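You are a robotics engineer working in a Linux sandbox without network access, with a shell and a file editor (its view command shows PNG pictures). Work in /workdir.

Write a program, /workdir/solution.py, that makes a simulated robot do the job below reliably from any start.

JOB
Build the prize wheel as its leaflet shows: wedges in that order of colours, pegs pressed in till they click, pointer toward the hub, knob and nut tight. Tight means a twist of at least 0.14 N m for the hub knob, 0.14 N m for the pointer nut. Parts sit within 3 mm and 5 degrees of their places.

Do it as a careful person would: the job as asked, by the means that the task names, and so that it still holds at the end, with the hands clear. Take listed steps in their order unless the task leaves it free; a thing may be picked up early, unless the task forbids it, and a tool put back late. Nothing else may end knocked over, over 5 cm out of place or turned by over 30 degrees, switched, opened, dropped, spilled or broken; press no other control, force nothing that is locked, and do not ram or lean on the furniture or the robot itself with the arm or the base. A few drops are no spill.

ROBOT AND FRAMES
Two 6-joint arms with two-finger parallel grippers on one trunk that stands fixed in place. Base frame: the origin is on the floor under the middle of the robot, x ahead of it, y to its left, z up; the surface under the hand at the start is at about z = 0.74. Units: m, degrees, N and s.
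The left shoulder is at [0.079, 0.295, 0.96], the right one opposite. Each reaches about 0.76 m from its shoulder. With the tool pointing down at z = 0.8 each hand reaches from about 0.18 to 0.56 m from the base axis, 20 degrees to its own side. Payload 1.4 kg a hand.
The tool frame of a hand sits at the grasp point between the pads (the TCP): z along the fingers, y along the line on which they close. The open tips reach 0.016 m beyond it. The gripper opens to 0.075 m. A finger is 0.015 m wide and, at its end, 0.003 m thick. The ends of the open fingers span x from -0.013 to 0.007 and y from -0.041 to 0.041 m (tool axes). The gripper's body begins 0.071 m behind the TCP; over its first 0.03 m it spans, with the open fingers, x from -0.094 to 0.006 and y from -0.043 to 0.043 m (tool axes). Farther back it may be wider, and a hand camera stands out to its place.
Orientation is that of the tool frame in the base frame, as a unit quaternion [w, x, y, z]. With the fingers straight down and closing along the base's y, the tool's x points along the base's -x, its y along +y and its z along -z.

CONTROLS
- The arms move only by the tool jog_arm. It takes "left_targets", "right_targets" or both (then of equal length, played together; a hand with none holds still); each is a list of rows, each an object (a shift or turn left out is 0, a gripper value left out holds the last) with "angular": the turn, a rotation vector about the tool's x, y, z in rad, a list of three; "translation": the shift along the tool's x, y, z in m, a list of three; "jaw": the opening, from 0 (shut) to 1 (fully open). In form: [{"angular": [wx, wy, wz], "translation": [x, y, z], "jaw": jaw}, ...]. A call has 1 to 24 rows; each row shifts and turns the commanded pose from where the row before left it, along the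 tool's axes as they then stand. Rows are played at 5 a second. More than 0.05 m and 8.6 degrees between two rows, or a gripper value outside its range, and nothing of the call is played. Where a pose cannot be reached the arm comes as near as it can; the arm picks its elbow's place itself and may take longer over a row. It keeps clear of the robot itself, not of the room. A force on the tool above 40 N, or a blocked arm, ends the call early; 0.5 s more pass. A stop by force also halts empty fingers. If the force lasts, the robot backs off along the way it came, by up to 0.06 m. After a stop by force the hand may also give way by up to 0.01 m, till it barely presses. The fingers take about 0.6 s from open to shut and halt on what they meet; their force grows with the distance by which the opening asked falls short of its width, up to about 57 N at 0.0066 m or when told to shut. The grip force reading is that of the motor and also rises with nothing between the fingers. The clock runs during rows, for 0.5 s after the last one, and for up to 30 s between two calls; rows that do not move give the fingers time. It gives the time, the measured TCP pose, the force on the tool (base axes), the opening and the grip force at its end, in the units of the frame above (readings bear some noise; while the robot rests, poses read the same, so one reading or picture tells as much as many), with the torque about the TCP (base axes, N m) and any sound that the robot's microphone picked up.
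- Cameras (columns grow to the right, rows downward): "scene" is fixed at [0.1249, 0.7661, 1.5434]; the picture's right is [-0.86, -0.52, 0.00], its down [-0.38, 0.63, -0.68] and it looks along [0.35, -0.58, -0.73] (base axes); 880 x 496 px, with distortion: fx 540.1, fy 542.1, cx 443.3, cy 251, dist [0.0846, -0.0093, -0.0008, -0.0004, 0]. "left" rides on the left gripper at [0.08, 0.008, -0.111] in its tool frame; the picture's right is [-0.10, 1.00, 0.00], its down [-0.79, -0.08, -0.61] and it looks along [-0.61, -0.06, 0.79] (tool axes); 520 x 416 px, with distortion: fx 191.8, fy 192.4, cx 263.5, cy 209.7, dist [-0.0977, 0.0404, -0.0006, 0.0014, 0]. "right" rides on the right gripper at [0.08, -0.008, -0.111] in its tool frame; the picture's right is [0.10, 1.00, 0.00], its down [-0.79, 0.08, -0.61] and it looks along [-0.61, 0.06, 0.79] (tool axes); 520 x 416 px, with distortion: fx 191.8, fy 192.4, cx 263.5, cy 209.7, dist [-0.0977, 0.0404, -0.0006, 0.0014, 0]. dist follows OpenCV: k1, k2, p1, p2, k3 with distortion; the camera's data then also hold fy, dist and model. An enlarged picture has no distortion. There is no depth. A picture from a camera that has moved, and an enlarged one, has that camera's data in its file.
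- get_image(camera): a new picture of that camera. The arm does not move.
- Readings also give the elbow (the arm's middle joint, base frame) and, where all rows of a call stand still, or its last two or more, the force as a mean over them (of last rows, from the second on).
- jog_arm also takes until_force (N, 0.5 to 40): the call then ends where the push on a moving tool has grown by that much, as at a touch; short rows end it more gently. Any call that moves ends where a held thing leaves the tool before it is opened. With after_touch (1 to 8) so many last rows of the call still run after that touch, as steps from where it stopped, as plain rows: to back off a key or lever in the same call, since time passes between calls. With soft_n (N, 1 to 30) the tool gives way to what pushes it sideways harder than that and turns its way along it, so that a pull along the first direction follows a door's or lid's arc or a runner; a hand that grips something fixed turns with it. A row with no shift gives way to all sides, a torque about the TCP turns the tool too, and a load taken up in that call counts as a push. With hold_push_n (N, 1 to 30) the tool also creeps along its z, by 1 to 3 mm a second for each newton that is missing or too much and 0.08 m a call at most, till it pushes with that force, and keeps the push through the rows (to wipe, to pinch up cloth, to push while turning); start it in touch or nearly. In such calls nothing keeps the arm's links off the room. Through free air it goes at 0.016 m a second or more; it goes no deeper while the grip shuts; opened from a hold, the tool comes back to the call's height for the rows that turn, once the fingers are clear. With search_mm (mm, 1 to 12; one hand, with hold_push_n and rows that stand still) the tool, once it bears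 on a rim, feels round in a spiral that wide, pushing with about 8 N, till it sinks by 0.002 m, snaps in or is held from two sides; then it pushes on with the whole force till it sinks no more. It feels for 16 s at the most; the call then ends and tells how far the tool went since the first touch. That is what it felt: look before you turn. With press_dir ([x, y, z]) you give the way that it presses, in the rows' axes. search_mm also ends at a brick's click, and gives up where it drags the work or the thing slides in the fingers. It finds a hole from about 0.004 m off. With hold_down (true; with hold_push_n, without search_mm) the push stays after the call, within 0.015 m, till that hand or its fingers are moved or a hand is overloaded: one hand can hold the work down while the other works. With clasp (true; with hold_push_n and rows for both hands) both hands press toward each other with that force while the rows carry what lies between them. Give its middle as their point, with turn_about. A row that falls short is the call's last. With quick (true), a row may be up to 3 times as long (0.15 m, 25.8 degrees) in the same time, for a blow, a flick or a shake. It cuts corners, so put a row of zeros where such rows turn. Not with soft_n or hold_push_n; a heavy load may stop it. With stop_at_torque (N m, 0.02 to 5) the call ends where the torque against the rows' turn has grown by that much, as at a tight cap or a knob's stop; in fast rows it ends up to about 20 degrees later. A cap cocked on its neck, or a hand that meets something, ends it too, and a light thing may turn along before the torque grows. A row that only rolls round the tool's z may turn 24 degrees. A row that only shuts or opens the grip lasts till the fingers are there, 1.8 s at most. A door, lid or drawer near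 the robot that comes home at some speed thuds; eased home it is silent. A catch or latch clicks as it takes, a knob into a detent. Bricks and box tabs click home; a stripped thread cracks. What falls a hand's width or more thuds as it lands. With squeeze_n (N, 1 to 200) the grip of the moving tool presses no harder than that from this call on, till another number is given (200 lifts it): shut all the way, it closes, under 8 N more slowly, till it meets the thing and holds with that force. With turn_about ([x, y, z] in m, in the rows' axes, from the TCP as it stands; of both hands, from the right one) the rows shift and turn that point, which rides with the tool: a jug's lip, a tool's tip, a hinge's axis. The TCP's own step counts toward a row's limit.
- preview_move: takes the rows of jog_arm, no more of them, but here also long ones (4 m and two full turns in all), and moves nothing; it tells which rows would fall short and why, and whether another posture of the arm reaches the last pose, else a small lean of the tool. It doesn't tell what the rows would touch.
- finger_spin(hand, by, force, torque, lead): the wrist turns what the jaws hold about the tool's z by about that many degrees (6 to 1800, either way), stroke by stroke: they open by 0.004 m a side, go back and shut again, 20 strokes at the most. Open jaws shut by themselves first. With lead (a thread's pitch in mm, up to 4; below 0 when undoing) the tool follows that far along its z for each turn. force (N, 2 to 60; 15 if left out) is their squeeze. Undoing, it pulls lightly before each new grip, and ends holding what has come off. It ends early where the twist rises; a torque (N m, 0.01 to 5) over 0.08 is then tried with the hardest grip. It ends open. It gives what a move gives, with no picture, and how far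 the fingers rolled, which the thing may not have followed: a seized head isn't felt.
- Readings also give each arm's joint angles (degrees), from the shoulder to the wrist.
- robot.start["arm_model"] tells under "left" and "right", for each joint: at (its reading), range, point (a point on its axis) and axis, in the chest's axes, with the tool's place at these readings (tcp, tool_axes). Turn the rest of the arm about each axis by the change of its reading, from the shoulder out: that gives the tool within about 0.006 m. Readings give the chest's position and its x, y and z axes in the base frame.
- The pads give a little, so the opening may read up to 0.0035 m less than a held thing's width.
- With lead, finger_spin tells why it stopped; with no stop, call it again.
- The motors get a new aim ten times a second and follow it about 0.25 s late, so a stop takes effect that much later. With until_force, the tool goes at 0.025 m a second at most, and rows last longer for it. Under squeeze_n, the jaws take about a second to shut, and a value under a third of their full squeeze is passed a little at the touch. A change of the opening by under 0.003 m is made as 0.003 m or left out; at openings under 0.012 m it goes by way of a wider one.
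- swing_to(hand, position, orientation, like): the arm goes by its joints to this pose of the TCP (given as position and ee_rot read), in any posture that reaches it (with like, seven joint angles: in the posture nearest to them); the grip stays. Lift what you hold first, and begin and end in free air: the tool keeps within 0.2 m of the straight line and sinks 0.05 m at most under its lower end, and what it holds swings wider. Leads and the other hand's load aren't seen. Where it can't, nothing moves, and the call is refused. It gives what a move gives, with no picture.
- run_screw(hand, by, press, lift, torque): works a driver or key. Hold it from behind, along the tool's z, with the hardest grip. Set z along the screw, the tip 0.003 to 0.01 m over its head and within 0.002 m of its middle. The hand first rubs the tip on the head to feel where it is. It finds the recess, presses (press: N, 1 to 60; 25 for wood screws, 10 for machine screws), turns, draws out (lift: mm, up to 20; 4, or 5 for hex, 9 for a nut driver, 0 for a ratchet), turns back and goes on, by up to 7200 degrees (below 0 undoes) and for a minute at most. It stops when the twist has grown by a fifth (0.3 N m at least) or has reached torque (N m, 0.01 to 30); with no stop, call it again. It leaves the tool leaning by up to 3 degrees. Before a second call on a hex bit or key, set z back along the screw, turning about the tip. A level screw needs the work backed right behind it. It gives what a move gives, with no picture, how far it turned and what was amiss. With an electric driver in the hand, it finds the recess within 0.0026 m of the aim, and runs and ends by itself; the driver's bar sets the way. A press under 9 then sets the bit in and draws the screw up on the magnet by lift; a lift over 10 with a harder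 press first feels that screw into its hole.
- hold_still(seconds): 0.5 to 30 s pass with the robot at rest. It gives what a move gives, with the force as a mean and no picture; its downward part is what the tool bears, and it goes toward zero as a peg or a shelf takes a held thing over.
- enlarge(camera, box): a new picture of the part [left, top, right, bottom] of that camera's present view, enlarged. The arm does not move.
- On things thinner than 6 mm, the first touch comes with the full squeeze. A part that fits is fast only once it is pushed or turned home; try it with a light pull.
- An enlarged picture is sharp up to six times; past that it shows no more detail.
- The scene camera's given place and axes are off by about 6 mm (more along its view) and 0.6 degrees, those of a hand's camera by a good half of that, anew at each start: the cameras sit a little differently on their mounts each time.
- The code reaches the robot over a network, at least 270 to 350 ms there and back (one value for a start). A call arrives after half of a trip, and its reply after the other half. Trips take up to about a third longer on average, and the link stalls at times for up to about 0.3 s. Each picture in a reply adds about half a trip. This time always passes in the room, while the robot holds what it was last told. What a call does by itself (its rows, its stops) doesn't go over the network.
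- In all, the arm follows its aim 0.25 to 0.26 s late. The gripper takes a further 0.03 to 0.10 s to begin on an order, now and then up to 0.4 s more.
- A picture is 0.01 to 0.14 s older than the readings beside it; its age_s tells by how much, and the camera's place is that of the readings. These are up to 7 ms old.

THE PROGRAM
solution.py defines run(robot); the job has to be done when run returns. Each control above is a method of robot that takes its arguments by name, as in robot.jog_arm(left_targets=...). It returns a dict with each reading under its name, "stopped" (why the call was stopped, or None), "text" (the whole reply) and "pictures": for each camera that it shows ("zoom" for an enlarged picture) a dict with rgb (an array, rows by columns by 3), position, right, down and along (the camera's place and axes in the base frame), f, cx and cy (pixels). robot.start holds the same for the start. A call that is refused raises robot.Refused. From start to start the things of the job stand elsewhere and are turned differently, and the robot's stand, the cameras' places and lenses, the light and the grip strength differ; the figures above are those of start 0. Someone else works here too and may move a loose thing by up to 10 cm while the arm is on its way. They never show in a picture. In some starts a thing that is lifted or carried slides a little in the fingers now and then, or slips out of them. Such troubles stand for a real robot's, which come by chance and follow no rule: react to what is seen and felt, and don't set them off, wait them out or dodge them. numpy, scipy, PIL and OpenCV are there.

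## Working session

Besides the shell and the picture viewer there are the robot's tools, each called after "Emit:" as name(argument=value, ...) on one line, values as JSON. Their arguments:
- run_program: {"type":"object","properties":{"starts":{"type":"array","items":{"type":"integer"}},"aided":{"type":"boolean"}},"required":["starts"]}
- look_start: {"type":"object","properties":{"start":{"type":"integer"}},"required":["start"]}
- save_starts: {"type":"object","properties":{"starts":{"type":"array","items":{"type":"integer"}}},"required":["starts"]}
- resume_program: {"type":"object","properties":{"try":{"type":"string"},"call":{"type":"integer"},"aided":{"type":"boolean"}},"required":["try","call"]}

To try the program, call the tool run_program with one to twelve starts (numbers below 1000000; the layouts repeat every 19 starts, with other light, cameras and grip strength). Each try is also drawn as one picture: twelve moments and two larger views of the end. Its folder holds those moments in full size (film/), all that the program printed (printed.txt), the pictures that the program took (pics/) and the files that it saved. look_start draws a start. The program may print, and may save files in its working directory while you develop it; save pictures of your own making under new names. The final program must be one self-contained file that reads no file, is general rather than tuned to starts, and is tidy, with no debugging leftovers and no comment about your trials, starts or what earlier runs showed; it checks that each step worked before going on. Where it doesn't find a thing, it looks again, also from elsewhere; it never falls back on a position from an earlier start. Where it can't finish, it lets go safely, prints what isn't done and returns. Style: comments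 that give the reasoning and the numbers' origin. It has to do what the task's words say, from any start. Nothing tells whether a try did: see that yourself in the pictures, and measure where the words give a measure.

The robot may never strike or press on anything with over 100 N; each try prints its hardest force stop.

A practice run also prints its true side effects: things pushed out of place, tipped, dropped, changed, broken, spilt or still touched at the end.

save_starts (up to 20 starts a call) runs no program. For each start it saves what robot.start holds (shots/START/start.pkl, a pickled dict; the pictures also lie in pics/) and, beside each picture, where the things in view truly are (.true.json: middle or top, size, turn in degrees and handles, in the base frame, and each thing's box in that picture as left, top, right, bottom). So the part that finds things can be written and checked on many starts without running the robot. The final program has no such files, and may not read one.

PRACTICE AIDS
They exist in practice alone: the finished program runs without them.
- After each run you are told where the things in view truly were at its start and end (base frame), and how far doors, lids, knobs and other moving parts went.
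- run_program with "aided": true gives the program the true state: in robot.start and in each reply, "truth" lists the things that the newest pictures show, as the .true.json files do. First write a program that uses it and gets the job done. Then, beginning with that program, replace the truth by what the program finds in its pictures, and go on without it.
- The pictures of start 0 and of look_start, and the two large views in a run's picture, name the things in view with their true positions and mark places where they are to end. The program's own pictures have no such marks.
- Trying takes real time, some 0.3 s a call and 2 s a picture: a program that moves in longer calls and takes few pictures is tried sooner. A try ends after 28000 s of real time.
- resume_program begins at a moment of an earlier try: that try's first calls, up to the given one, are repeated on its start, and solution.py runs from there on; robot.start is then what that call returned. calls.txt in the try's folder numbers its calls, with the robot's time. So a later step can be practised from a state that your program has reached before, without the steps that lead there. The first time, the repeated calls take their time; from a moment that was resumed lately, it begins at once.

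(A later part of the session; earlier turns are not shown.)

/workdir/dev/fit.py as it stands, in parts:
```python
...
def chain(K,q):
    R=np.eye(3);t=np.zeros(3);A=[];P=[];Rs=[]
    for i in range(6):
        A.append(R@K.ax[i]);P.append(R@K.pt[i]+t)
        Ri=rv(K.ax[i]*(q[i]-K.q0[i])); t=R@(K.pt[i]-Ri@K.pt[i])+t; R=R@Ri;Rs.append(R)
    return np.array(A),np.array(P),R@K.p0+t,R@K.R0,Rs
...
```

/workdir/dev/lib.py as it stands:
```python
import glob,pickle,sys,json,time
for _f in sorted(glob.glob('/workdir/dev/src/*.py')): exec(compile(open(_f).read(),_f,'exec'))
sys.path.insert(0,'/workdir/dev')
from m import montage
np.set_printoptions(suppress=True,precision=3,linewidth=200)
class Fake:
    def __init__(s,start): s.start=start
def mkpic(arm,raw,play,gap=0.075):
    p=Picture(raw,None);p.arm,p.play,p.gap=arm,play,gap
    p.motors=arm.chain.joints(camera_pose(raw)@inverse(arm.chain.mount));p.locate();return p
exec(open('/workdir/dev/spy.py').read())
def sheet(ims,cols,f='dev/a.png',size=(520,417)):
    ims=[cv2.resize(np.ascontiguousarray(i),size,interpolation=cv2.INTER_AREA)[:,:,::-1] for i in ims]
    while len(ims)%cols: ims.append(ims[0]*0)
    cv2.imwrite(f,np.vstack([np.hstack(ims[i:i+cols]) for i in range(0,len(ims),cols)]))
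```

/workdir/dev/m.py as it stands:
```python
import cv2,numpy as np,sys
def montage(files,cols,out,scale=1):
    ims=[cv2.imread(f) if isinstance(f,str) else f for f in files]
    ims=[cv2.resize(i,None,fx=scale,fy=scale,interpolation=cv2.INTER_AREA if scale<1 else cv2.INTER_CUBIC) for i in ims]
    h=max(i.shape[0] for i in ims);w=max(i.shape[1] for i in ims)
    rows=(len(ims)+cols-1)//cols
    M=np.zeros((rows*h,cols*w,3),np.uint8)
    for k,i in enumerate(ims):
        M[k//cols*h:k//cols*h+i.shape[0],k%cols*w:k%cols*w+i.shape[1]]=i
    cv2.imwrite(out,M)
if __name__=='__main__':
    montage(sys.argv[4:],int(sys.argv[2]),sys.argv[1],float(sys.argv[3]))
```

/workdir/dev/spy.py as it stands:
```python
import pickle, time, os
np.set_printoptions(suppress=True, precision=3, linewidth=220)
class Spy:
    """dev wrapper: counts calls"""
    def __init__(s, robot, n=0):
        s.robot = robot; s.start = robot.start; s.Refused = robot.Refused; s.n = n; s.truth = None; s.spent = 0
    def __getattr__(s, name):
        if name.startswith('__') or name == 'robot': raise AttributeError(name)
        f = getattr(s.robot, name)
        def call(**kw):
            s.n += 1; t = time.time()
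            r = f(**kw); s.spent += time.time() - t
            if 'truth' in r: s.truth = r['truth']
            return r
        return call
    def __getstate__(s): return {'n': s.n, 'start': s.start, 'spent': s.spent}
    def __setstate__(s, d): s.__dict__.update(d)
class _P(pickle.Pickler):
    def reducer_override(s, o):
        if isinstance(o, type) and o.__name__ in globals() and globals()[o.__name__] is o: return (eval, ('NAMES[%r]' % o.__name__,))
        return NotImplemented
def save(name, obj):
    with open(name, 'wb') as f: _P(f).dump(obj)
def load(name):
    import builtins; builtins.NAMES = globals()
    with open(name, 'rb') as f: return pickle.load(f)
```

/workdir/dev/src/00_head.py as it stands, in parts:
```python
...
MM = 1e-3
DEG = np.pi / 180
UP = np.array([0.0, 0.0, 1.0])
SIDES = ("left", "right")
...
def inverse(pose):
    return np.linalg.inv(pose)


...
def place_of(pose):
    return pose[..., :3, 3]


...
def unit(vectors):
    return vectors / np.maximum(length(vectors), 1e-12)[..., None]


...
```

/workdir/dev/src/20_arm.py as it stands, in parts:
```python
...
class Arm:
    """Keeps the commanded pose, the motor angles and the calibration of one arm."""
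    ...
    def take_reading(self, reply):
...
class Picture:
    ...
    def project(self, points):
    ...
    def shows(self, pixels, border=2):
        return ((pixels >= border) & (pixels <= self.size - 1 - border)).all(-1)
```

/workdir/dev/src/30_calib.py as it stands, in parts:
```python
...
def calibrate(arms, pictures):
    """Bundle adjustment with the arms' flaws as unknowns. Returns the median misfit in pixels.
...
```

View /workdir/dev/a.png

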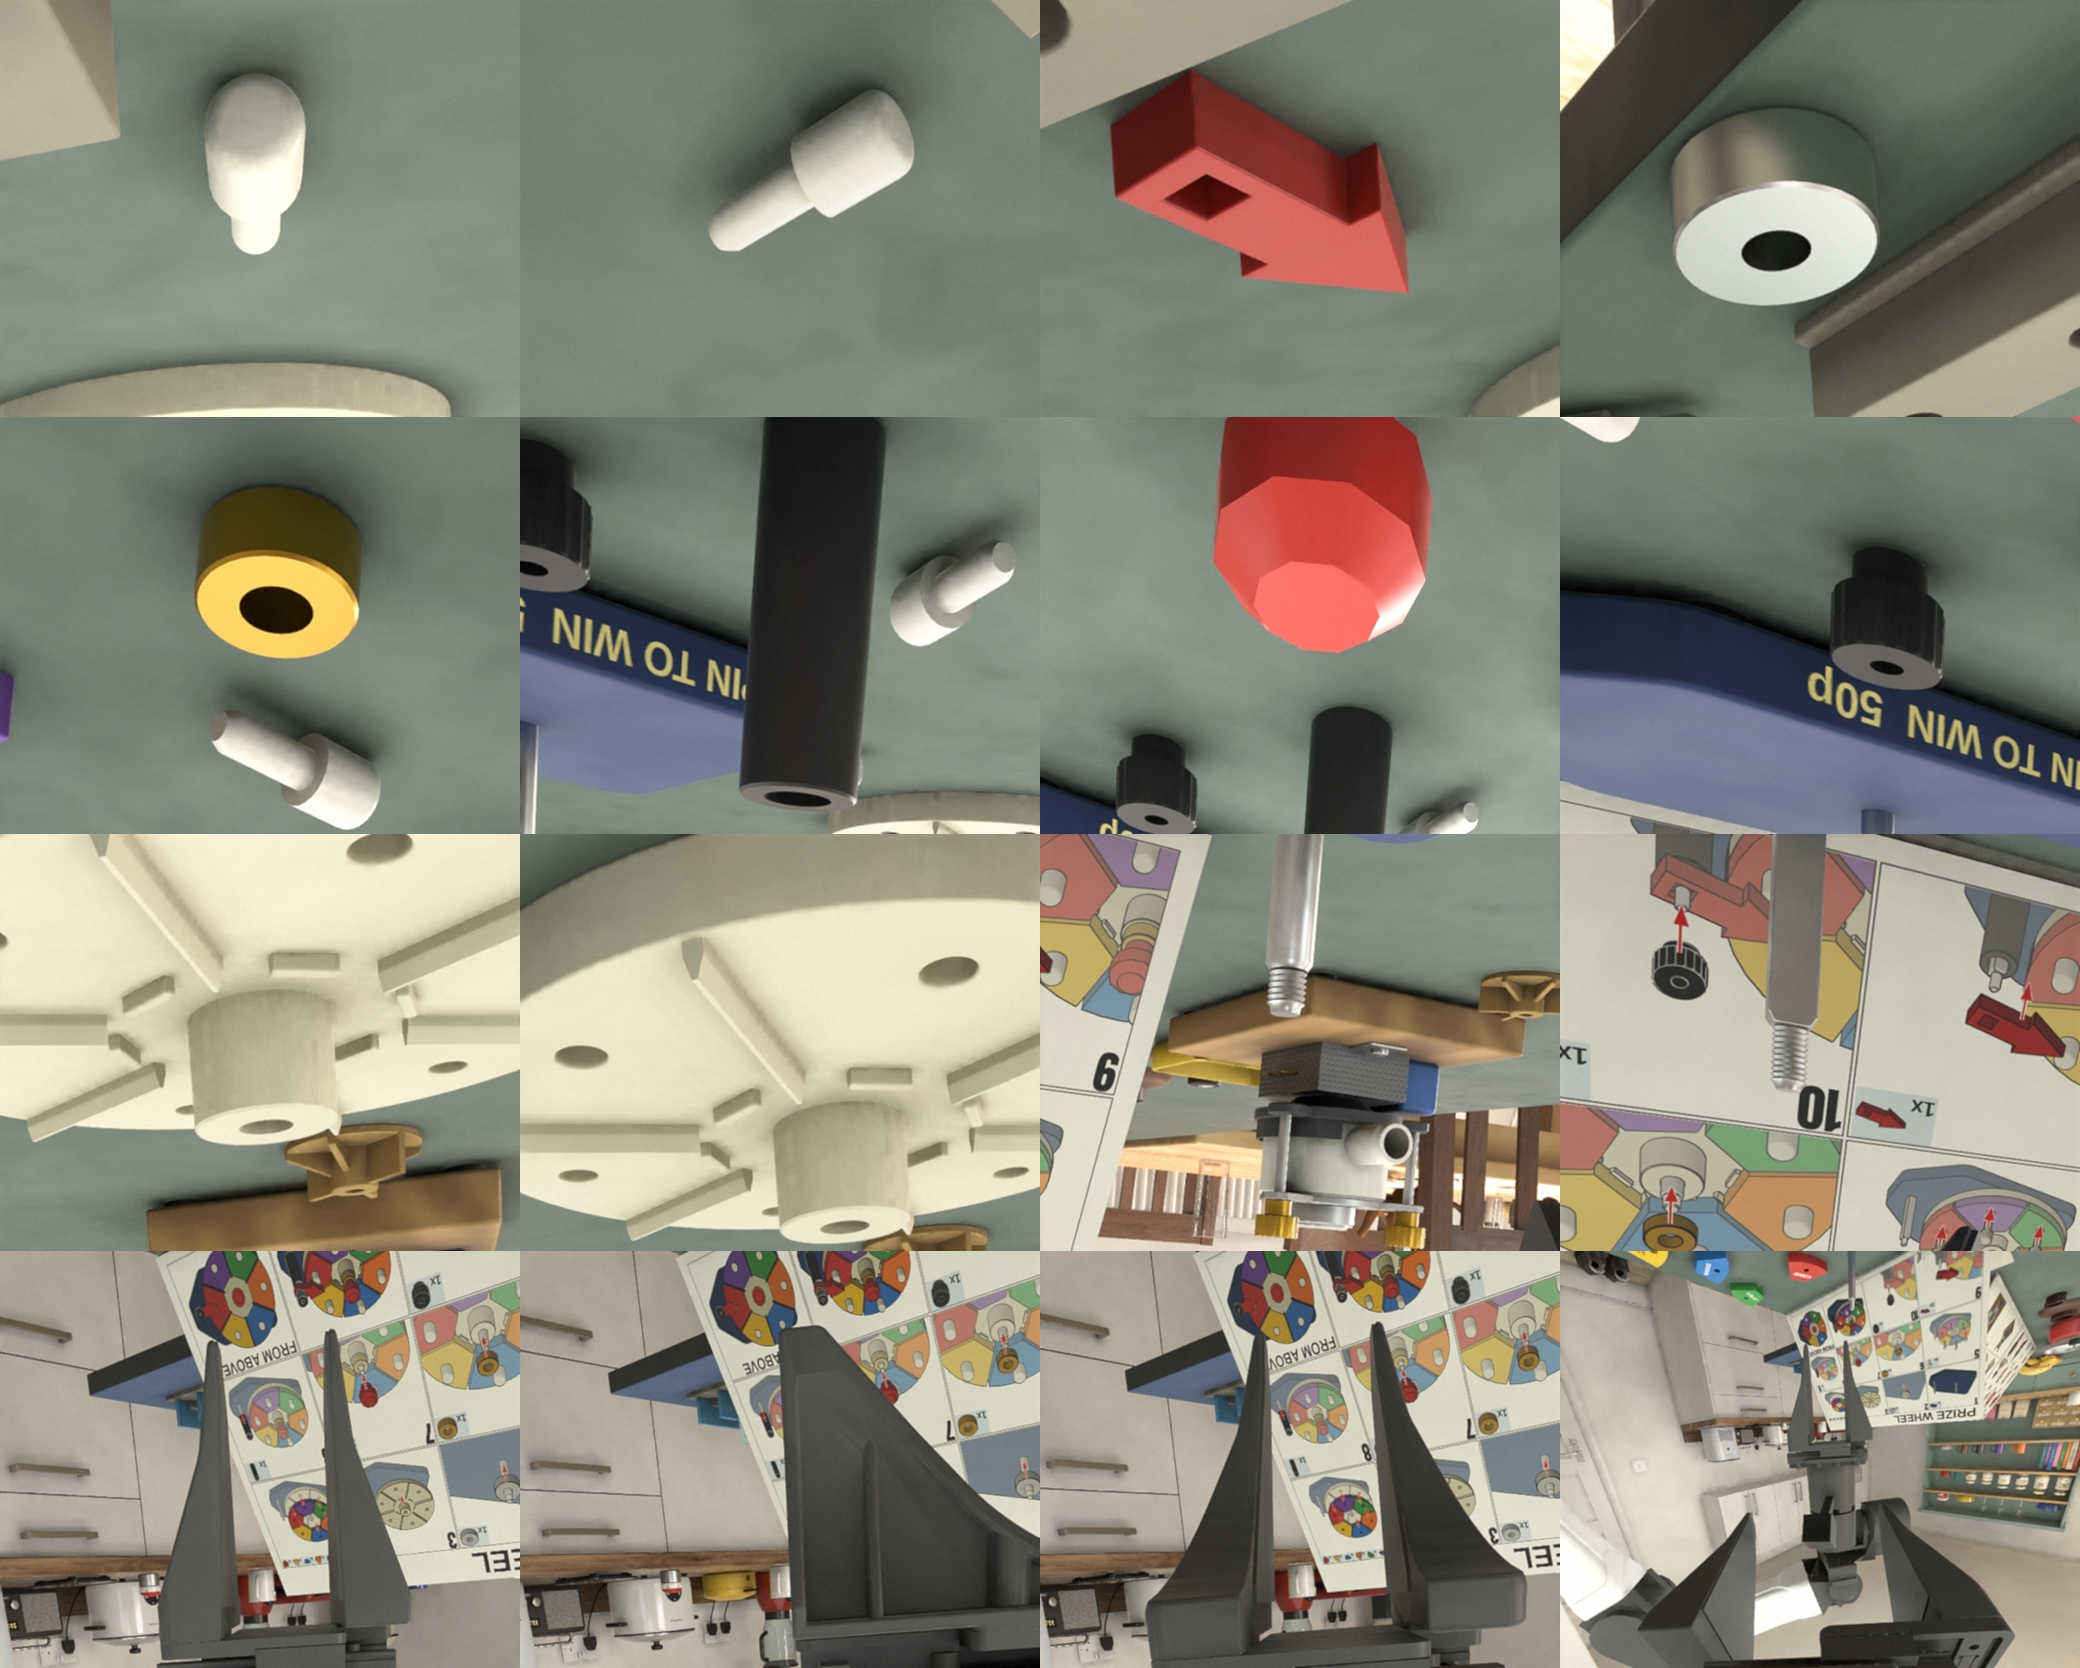

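```bash
cd /workdir; cat >> dev/lib.py <<'E'
def rectify(p,o,u,v,x0,x1,y0,y1,k=10,grid=5):
    X,Y=np.meshgrid(np.arange(x0*k,x1*k)/k,np.arange(y1*k,y0*k,-1)/k)
    px=p.project(np.array(o)+(X[...,None]*np.array(u)+Y[...,None]*np.array(v))*MM).astype(np.float32)
    im=cv2.remap(p.rgb,px[...,0],px[...,1],cv2.INTER_CUBIC);ov=im.copy()
    for x in range(int(np.ceil(x0/grid))*grid,x1,grid):
        cv2.line(ov,(int((x-x0)*k),0),(int((x-x0)*k),9999),(0,255,255) if x else (255,0,255),1)
        if x%(2*grid)==0: cv2.putText(im,str(x),(int((x-x0)*k)+2,12),0,.4,(255,255,0),1);cv2.putText(ov,str(x),(int((x-x0)*k)+2,12),0,.4,(255,255,0),1)
    for y in range(int(np.ceil(y0/grid))*grid,y1,grid):
        cv2.line(ov,(0,int((y1-y)*k)),(9999,int((y1-y)*k)),(0,255,255) if y else (255,0,255),1)
        if y%(2*grid)==0: cv2.putText(im,str(y),(2,int((y1-y)*k)-2),0,.4,(255,255,0),1);cv2.putText(ov,str(y),(2,int((y1-y)*k)-2),0,.4,(255,255,0),1)
    return cv2.addWeighted(im,.65,ov,.35,0)
def side(p,o,*a,**k):
    d=np.array(o)-place_of(p.pose);u=unit(np.cross(d,UP));return rectify(p,o,u,UP,*a,**k)
def top(p,o,yaw,*a,**k):
    c,s=np.cos(yaw*DEG),np.sin(yaw*DEG);return rectify(p,o,[c,s,0],[-s,c,0],*a,**k)
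def pack(ims,W=2000,f='dev/a.png'):
    out=np.zeros((4000,W,3),np.uint8);x=y=h=0
    for i in ims:
        if x+i.shape[1]>W: x=0;y+=h+4;h=0
        out[y:y+i.shape[0],x:x+i.shape[1]]=i;x+=i.shape[1]+4;h=max(h,i.shape[0])
    cv2.imwrite(f,out[:y+h,:,::-1])
E
cat > dev/t.py <<'E'
exec(open('dev/lib.py').read())
r,arms,o=load('runs/013_start1/geo.pkl')
H=o['hand'];I=[]
def hp(i,u,off):
    p,T,g=H[i];R=T[:3,:3];print(g);return rectify(p,place_of(T)+R@off,R@u,R[:,2],*(( -100,20) if u[0] else (-50,50)),-85,22,k=6)
I+=[hp(0,[0,1,0],[0.006,0,0]),hp(3,[1,0,0],[0,-0.018,0]),hp(9,[0,1,0],[-0.005,0,0])]
p,T,g=H[4];R=T[:3,:3];I+=[rectify(p,place_of(T),R[:,0],R[:,2],-120,120,-240,22,k=3,grid=10)]
p,T,g=H[13];R=T[:3,:3];I+=[rectify(p,place_of(T)+R@[-0.044,0,0],R[:,1],R[:,2],-100,100,-240,22,k=3,grid=10)]
p,T,g=H[1];R=T[:3,:3];I+=[rectify(p,place_of(T)+R@[0.0,0,0],R[:,1],R[:,2],-90,90,-240,22,k=3,grid=10)]
print([ (inverse(H[i][1])@H[i][0].pose)[:3,3] for i in (0,3,9,4,13)])
pack(I)
E
python3 dev/t.py
```

```text
0.0302
0.0302
0.03
[array([ 0.262,  0.   , -0.054]), array([ 0.004,  0.264, -0.052]), array([-0.263,  0.004, -0.055]), array([ 0.004,  0.264, -0.052]), array([-0.263,  0.004, -0.054])]
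```

View /workdir/dev/a.png

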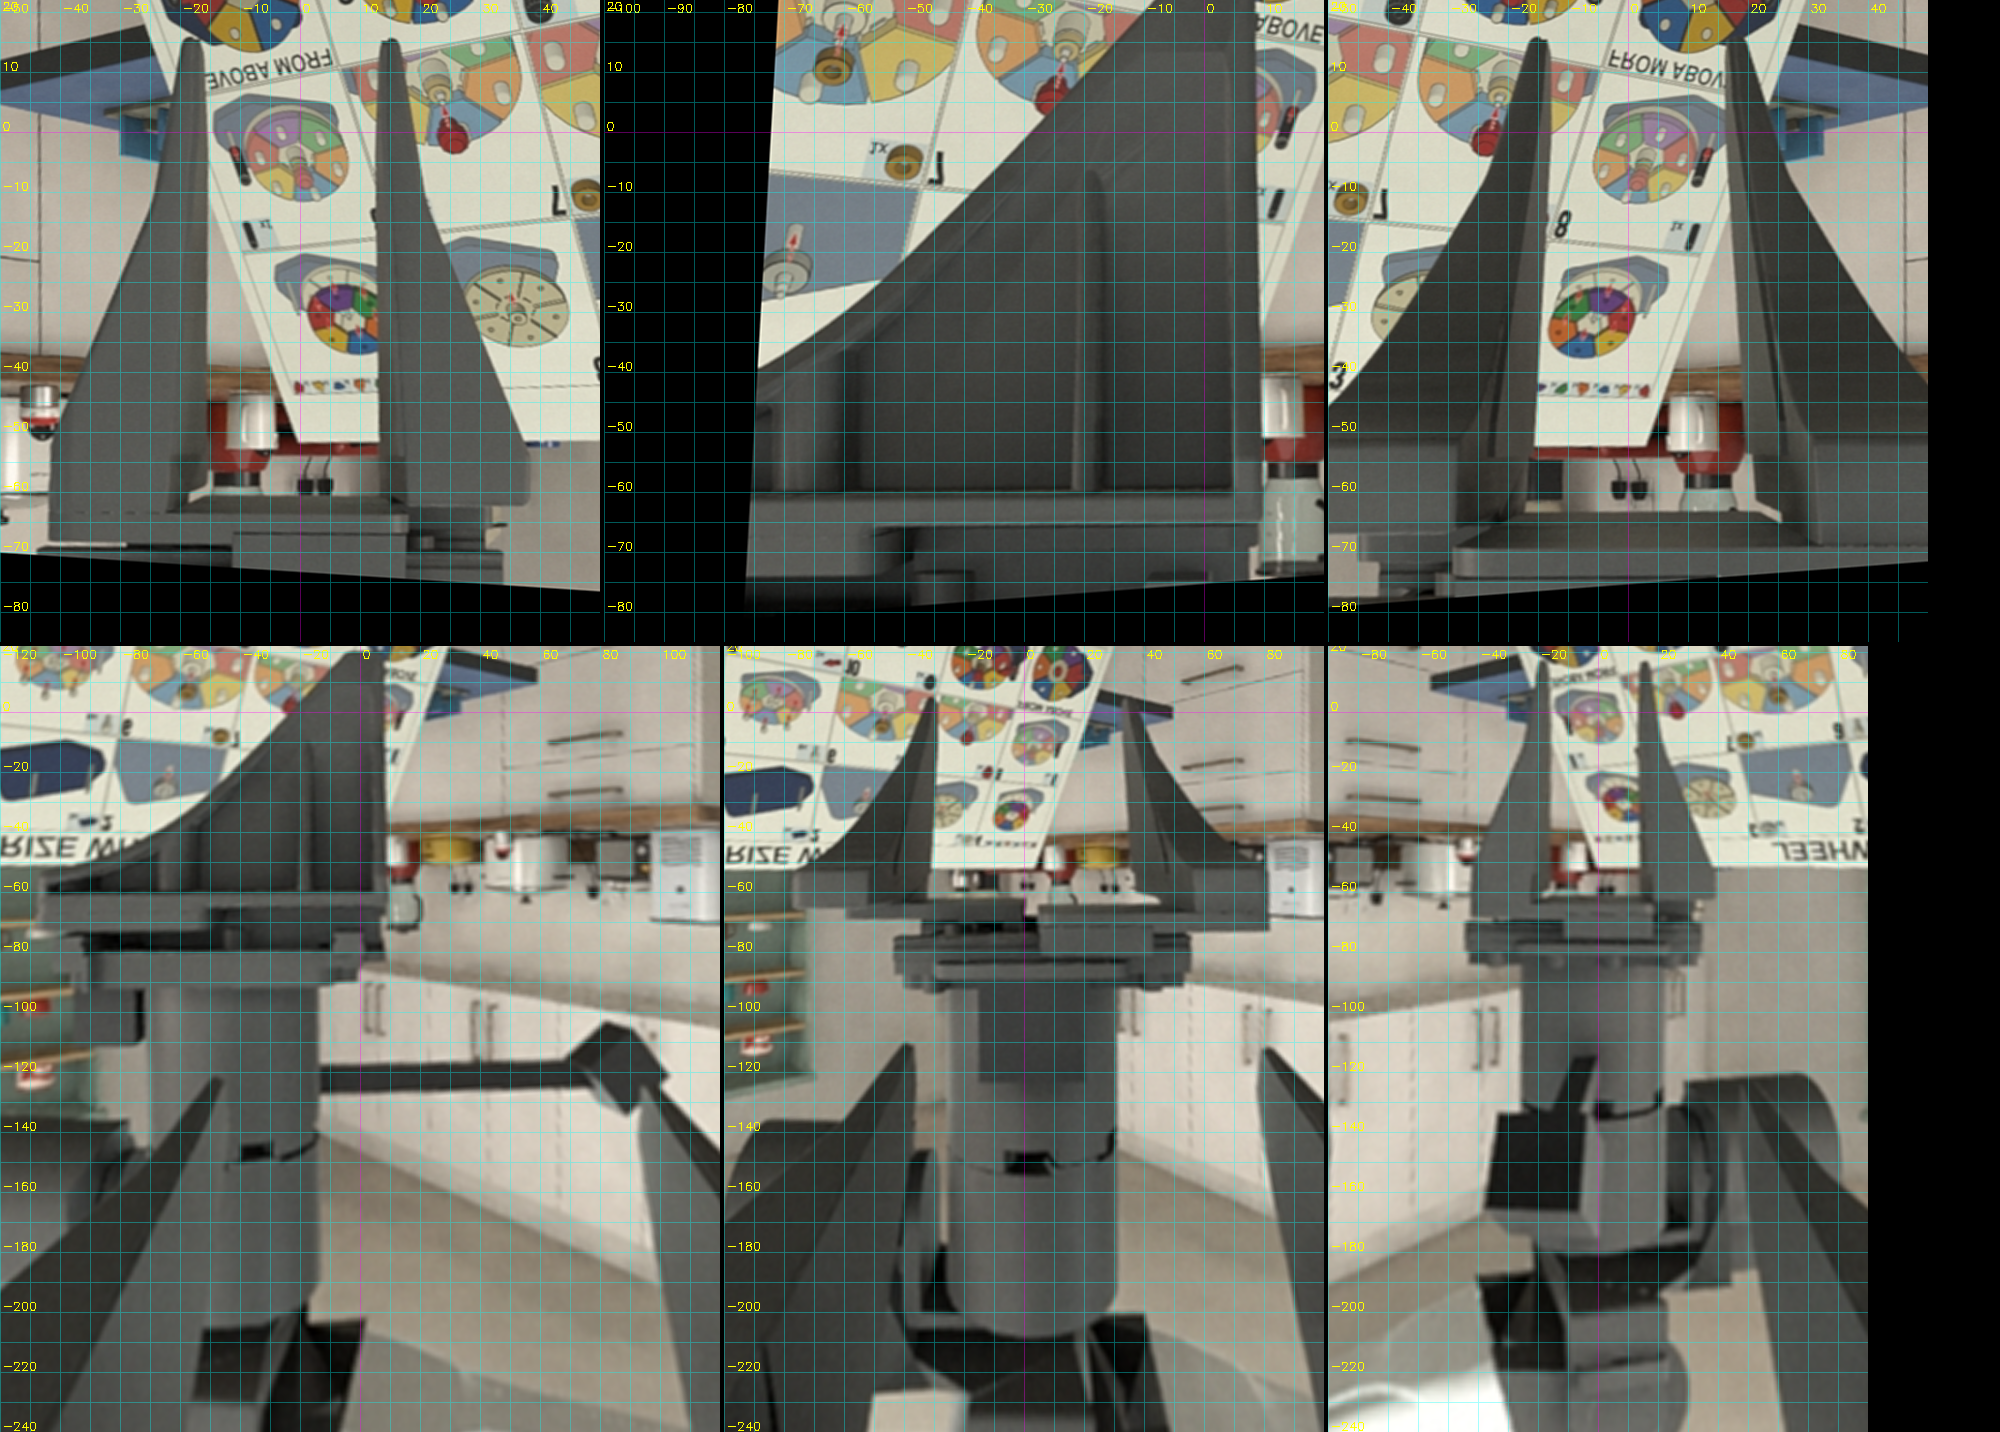

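```bash
cd /workdir; cat > dev/t.py <<'E'
exec(open('dev/lib.py').read())
r,arms,o=load('runs/013_start1/geo.pkl')
H=o['hand'];I=[]
p,T,g=H[4];R=T[:3,:3];I+=[rectify(p,place_of(T)+R@[0,.02,0],R[:,0],R[:,2],-105,15,-85,22,k=5)]
p,T,g=H[3];R=T[:3,:3];I+=[rectify(p,place_of(T)+R@[0,.017,0],R[:,0],R[:,2],-40,15,-30,22,k=10)]
I+=[top(o['wedge'][0],(0.429,-0.255,0.752),-175,-30,30,-42,42,k=7)]
I+=[top(o['pointer'][0],(0.429,0.139,0.75),-164,-34,34,-18,18,k=8)]
I+=[top(o['peg'][0],(0.414,0.249,0.747),175,-22,22,-12,12,k=12)]
I+=[top(o['stand'][1],(0.54,-0.081,0.758),-90,-105,105,-70,70,k=4,grid=10)]
I+=[top(o['disc'][0],(0.596,0.203,0.752),154,-85,85,-85,85,k=4,grid=10)]
I+=[side(o['axle'][2],(0.54,-0.047,0.74),-12,12,65,105,k=12)]
I+=[side(o['rod'][2],(0.54,-0.152,0.74),-12,12,65,105,k=12)]
I+=[side(o['knob'][2],(0.325,-0.12,0.74),-25,25,-10,45,k=8)]
I+=[side(o['nut'][1],(0.445,-0.105,0.74),-22,22,-10,35,k=9)]
pack(I)
E
python3 dev/t.py
```

```text
(no output)
```

View /workdir/dev/a.png

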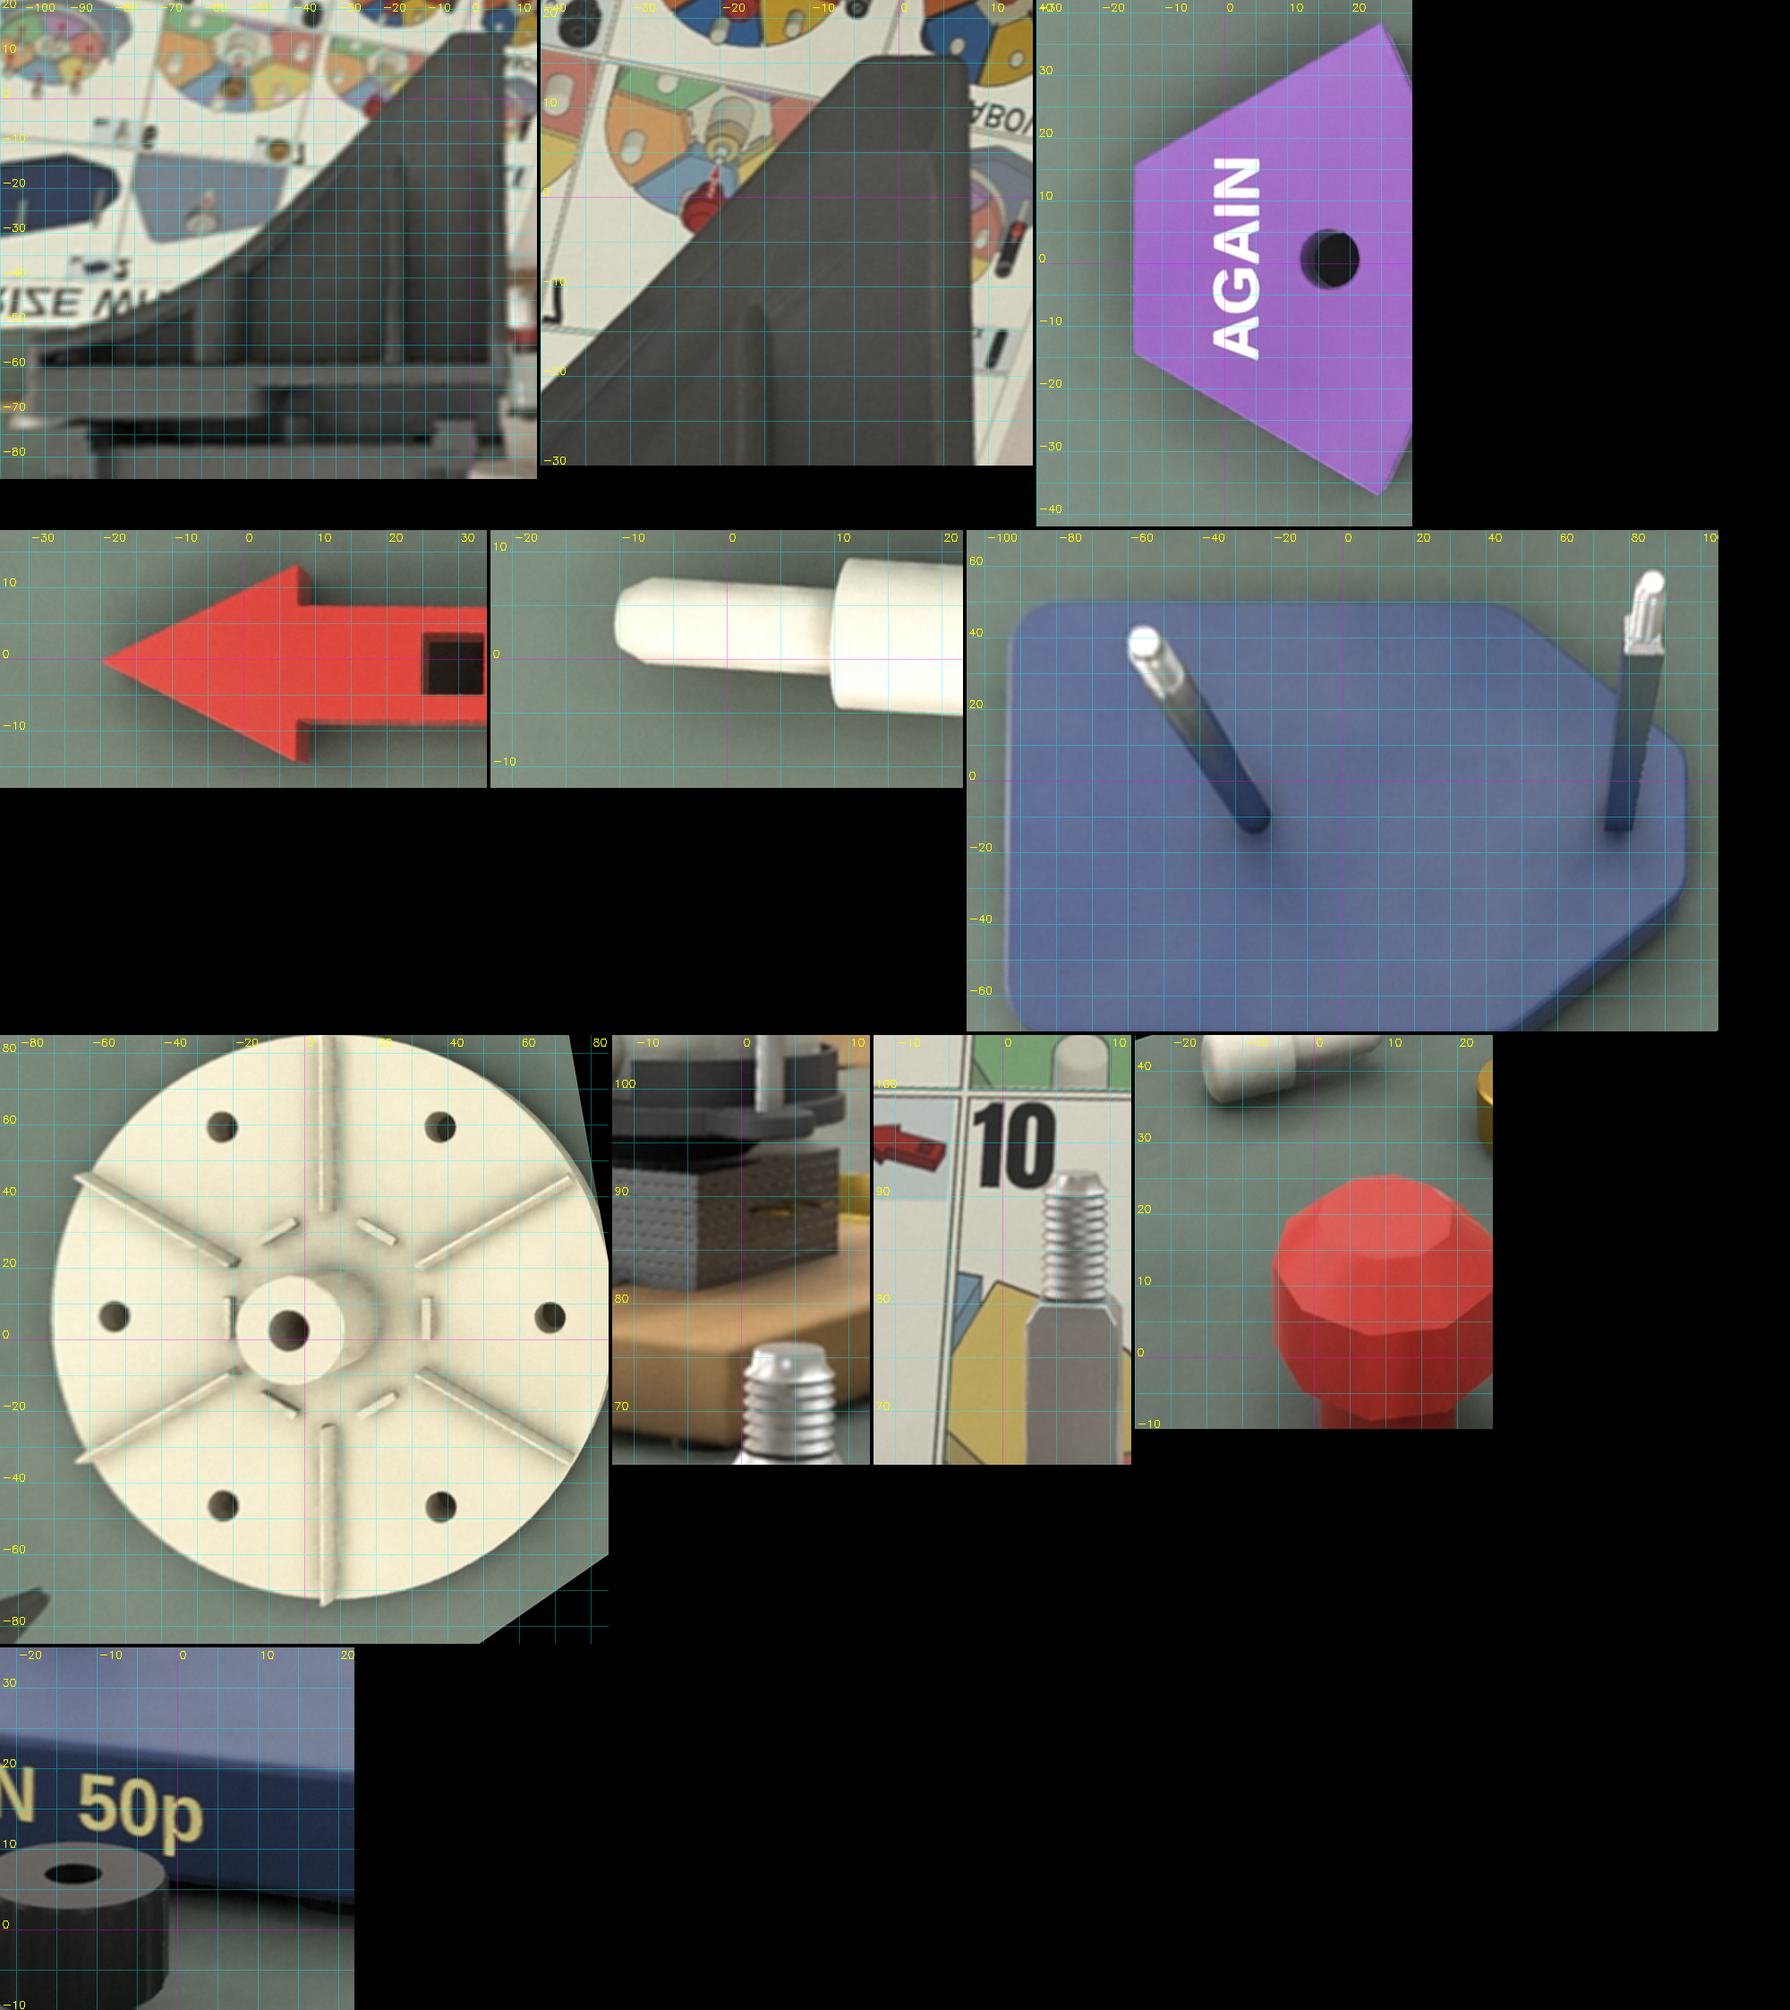

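```bash
cd /workdir; cat > dev/t.py <<'E'
exec(open('dev/lib.py').read())
r,arms,P=load('runs/011_start1/survey.pkl')
for a in arms: print(np.round(a.flaws/np.r_[[DEG]*9,[MM]*3,DEG,DEG],2),a.chain.base)
I=[]
for k in(3,4,6,8,15,16,18,22): I.append(top(P[k],(0.303,0.042,0.752),0,-30,30,-30,30,k=4,grid=10))
for k in(12,13,15,16,17,18,22,23): I.append(top(P[k],(0.355,-0.189,0.75),0,-30,30,-30,30,k=4,grid=10))
for k in(0,3,4,5,6,7,9,10): I.append(top(P[k],(0.596,0.203,0.772),0,-30,30,-30,30,k=4,grid=10))
pack(I)
print(json.load(open('runs/013_start1/pics/'+sorted(f for f in os.listdir('runs/013_start1/pics') if 'zoom.json' in f)[0])))
r,arms,o=load('runs/013_start1/geo.pkl');p=o['peg'][0];print(p.pose,p.focal,p.centre)
E
python3 dev/t.py
```

```text
[-0.35  0.9  -0.61  2.07 -0.53 -2.54  0.36  0.08 -0.38  1.24  2.07 -1.1   0.3   0.08] [0.06 0.3  0.96]
[-0.84  0.55  0.23  1.52 -1.81 -0.66 -0.22  0.    0.11 -2.6   1.52 -1.65  0.13  0.08] [ 0.06 -0.3   0.96]
{'position': [0.3669, 0.2517, 0.9521], 'right': [0.2919, 0.9564, -0.0098], 'down': [0.7378, -0.2187, 0.6385], 'along': [0.6086, -0.1937, -0.7695], 'f': 1093.9, 'cx': 180.2, 'cy': 713.1, 'age_s': 0.047}
[[ 0.247  0.776  0.58   0.364]
 [ 0.969 -0.194 -0.154  0.247]
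 [-0.007  0.6   -0.8    0.956]
 [ 0.     0.     0.     1.   ]] [1093.9 1093.9] [179.7 712.6]
```

View /workdir/dev/a.png

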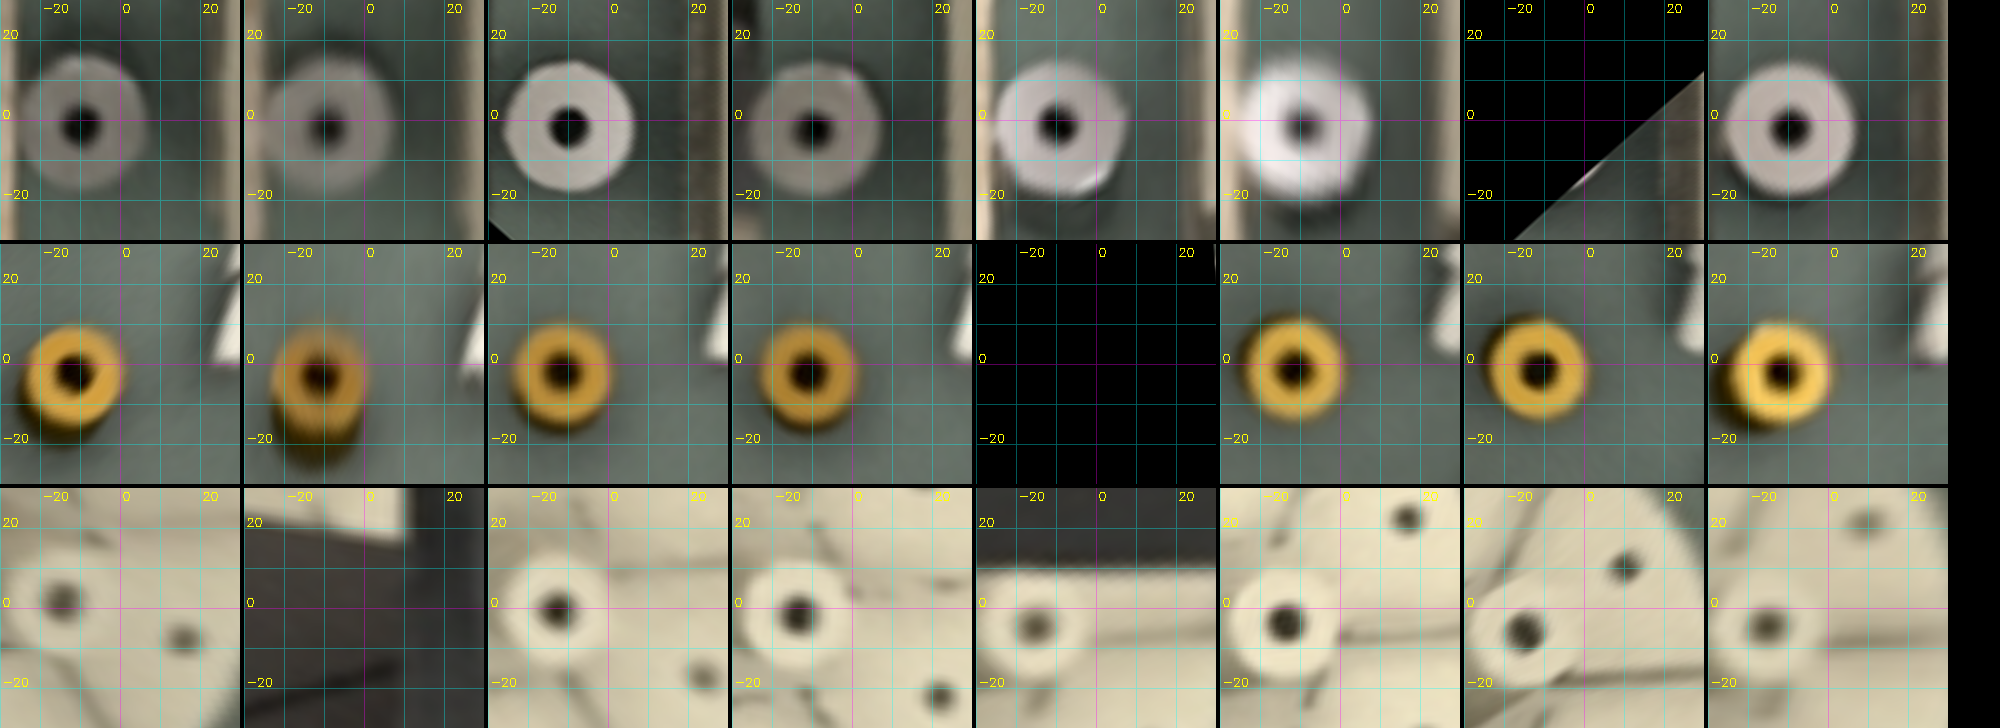

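```bash
cd /workdir; cat > dev/t.py <<'E'
exec(open('dev/lib.py').read())
I=[]
for run,s in(('runs/005_start1',1),('runs/005_start5',5)):
    start,log=pickle.load(open(run+'/cal.pkl','rb'))
    T=json.load(open(f'shots/{s}/pics/000_scene.true.json'))['things']
    arms=[Arm(Fake(start),s) for s in SIDES];P=[]
    for a in arms:
        Q=[]
        for l in log:
            if l['side']!=a.side: continue
            a.take_reading(l['r'])
            if l['tag']=='big': Q.append(mkpic(a,l['pic'],a.play))
        P+=Q[::2]
    print(calibrate(arms,P))
    for a in arms: print(np.round(a.flaws/np.r_[[DEG]*9,[MM]*3,DEG,DEG],2))
    for t in T:
        if t['name'] in('thrust bearing','hub collar','wheel disc'):
            c=np.r_[t['centre'][:2],t['foot_top_z'][1]];print(c)
            V=[p for p in P if p.shows(p.project(c),20) and p.project(c)[1]<190]
            for p in V[::max(1,len(V)//8)][:8]: I.append(top(p,c,0,-30,30,-30,30,k=4,grid=10))
            while len(I)%8: I.append(I[0]*0)
pack(I)
E
python3 dev/t.py
```

```text
0.26111651292134175
[-0.14  0.81  0.16  1.56 -0.4  -2.5   0.22  0.08 -0.31  0.29  1.52 -0.75  0.23  0.01]
[-0.71  0.6   0.66  1.   -1.82 -0.63 -0.1  -0.    0.07 -2.19  1.72 -1.25 -0.05 -0.09]
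[0.303 0.042 0.752]
[0.596 0.203 0.772]
[ 0.355 -0.189  0.75 ]
0.2820851901539334
[-0.25  0.95 -0.5  -0.42 -0.6  -1.02 -0.29  0.16 -0.1   1.02 -1.61 -1.25  0.06  0.35]
[ 0.31  0.72  0.05 -1.16  1.05 -0.36 -0.06  0.37  0.37 -1.8   0.9   1.88 -0.04 -0.23]
[0.531 0.    0.752]
[0.658 0.14  0.772]
[ 0.513 -0.131  0.75 ]
```

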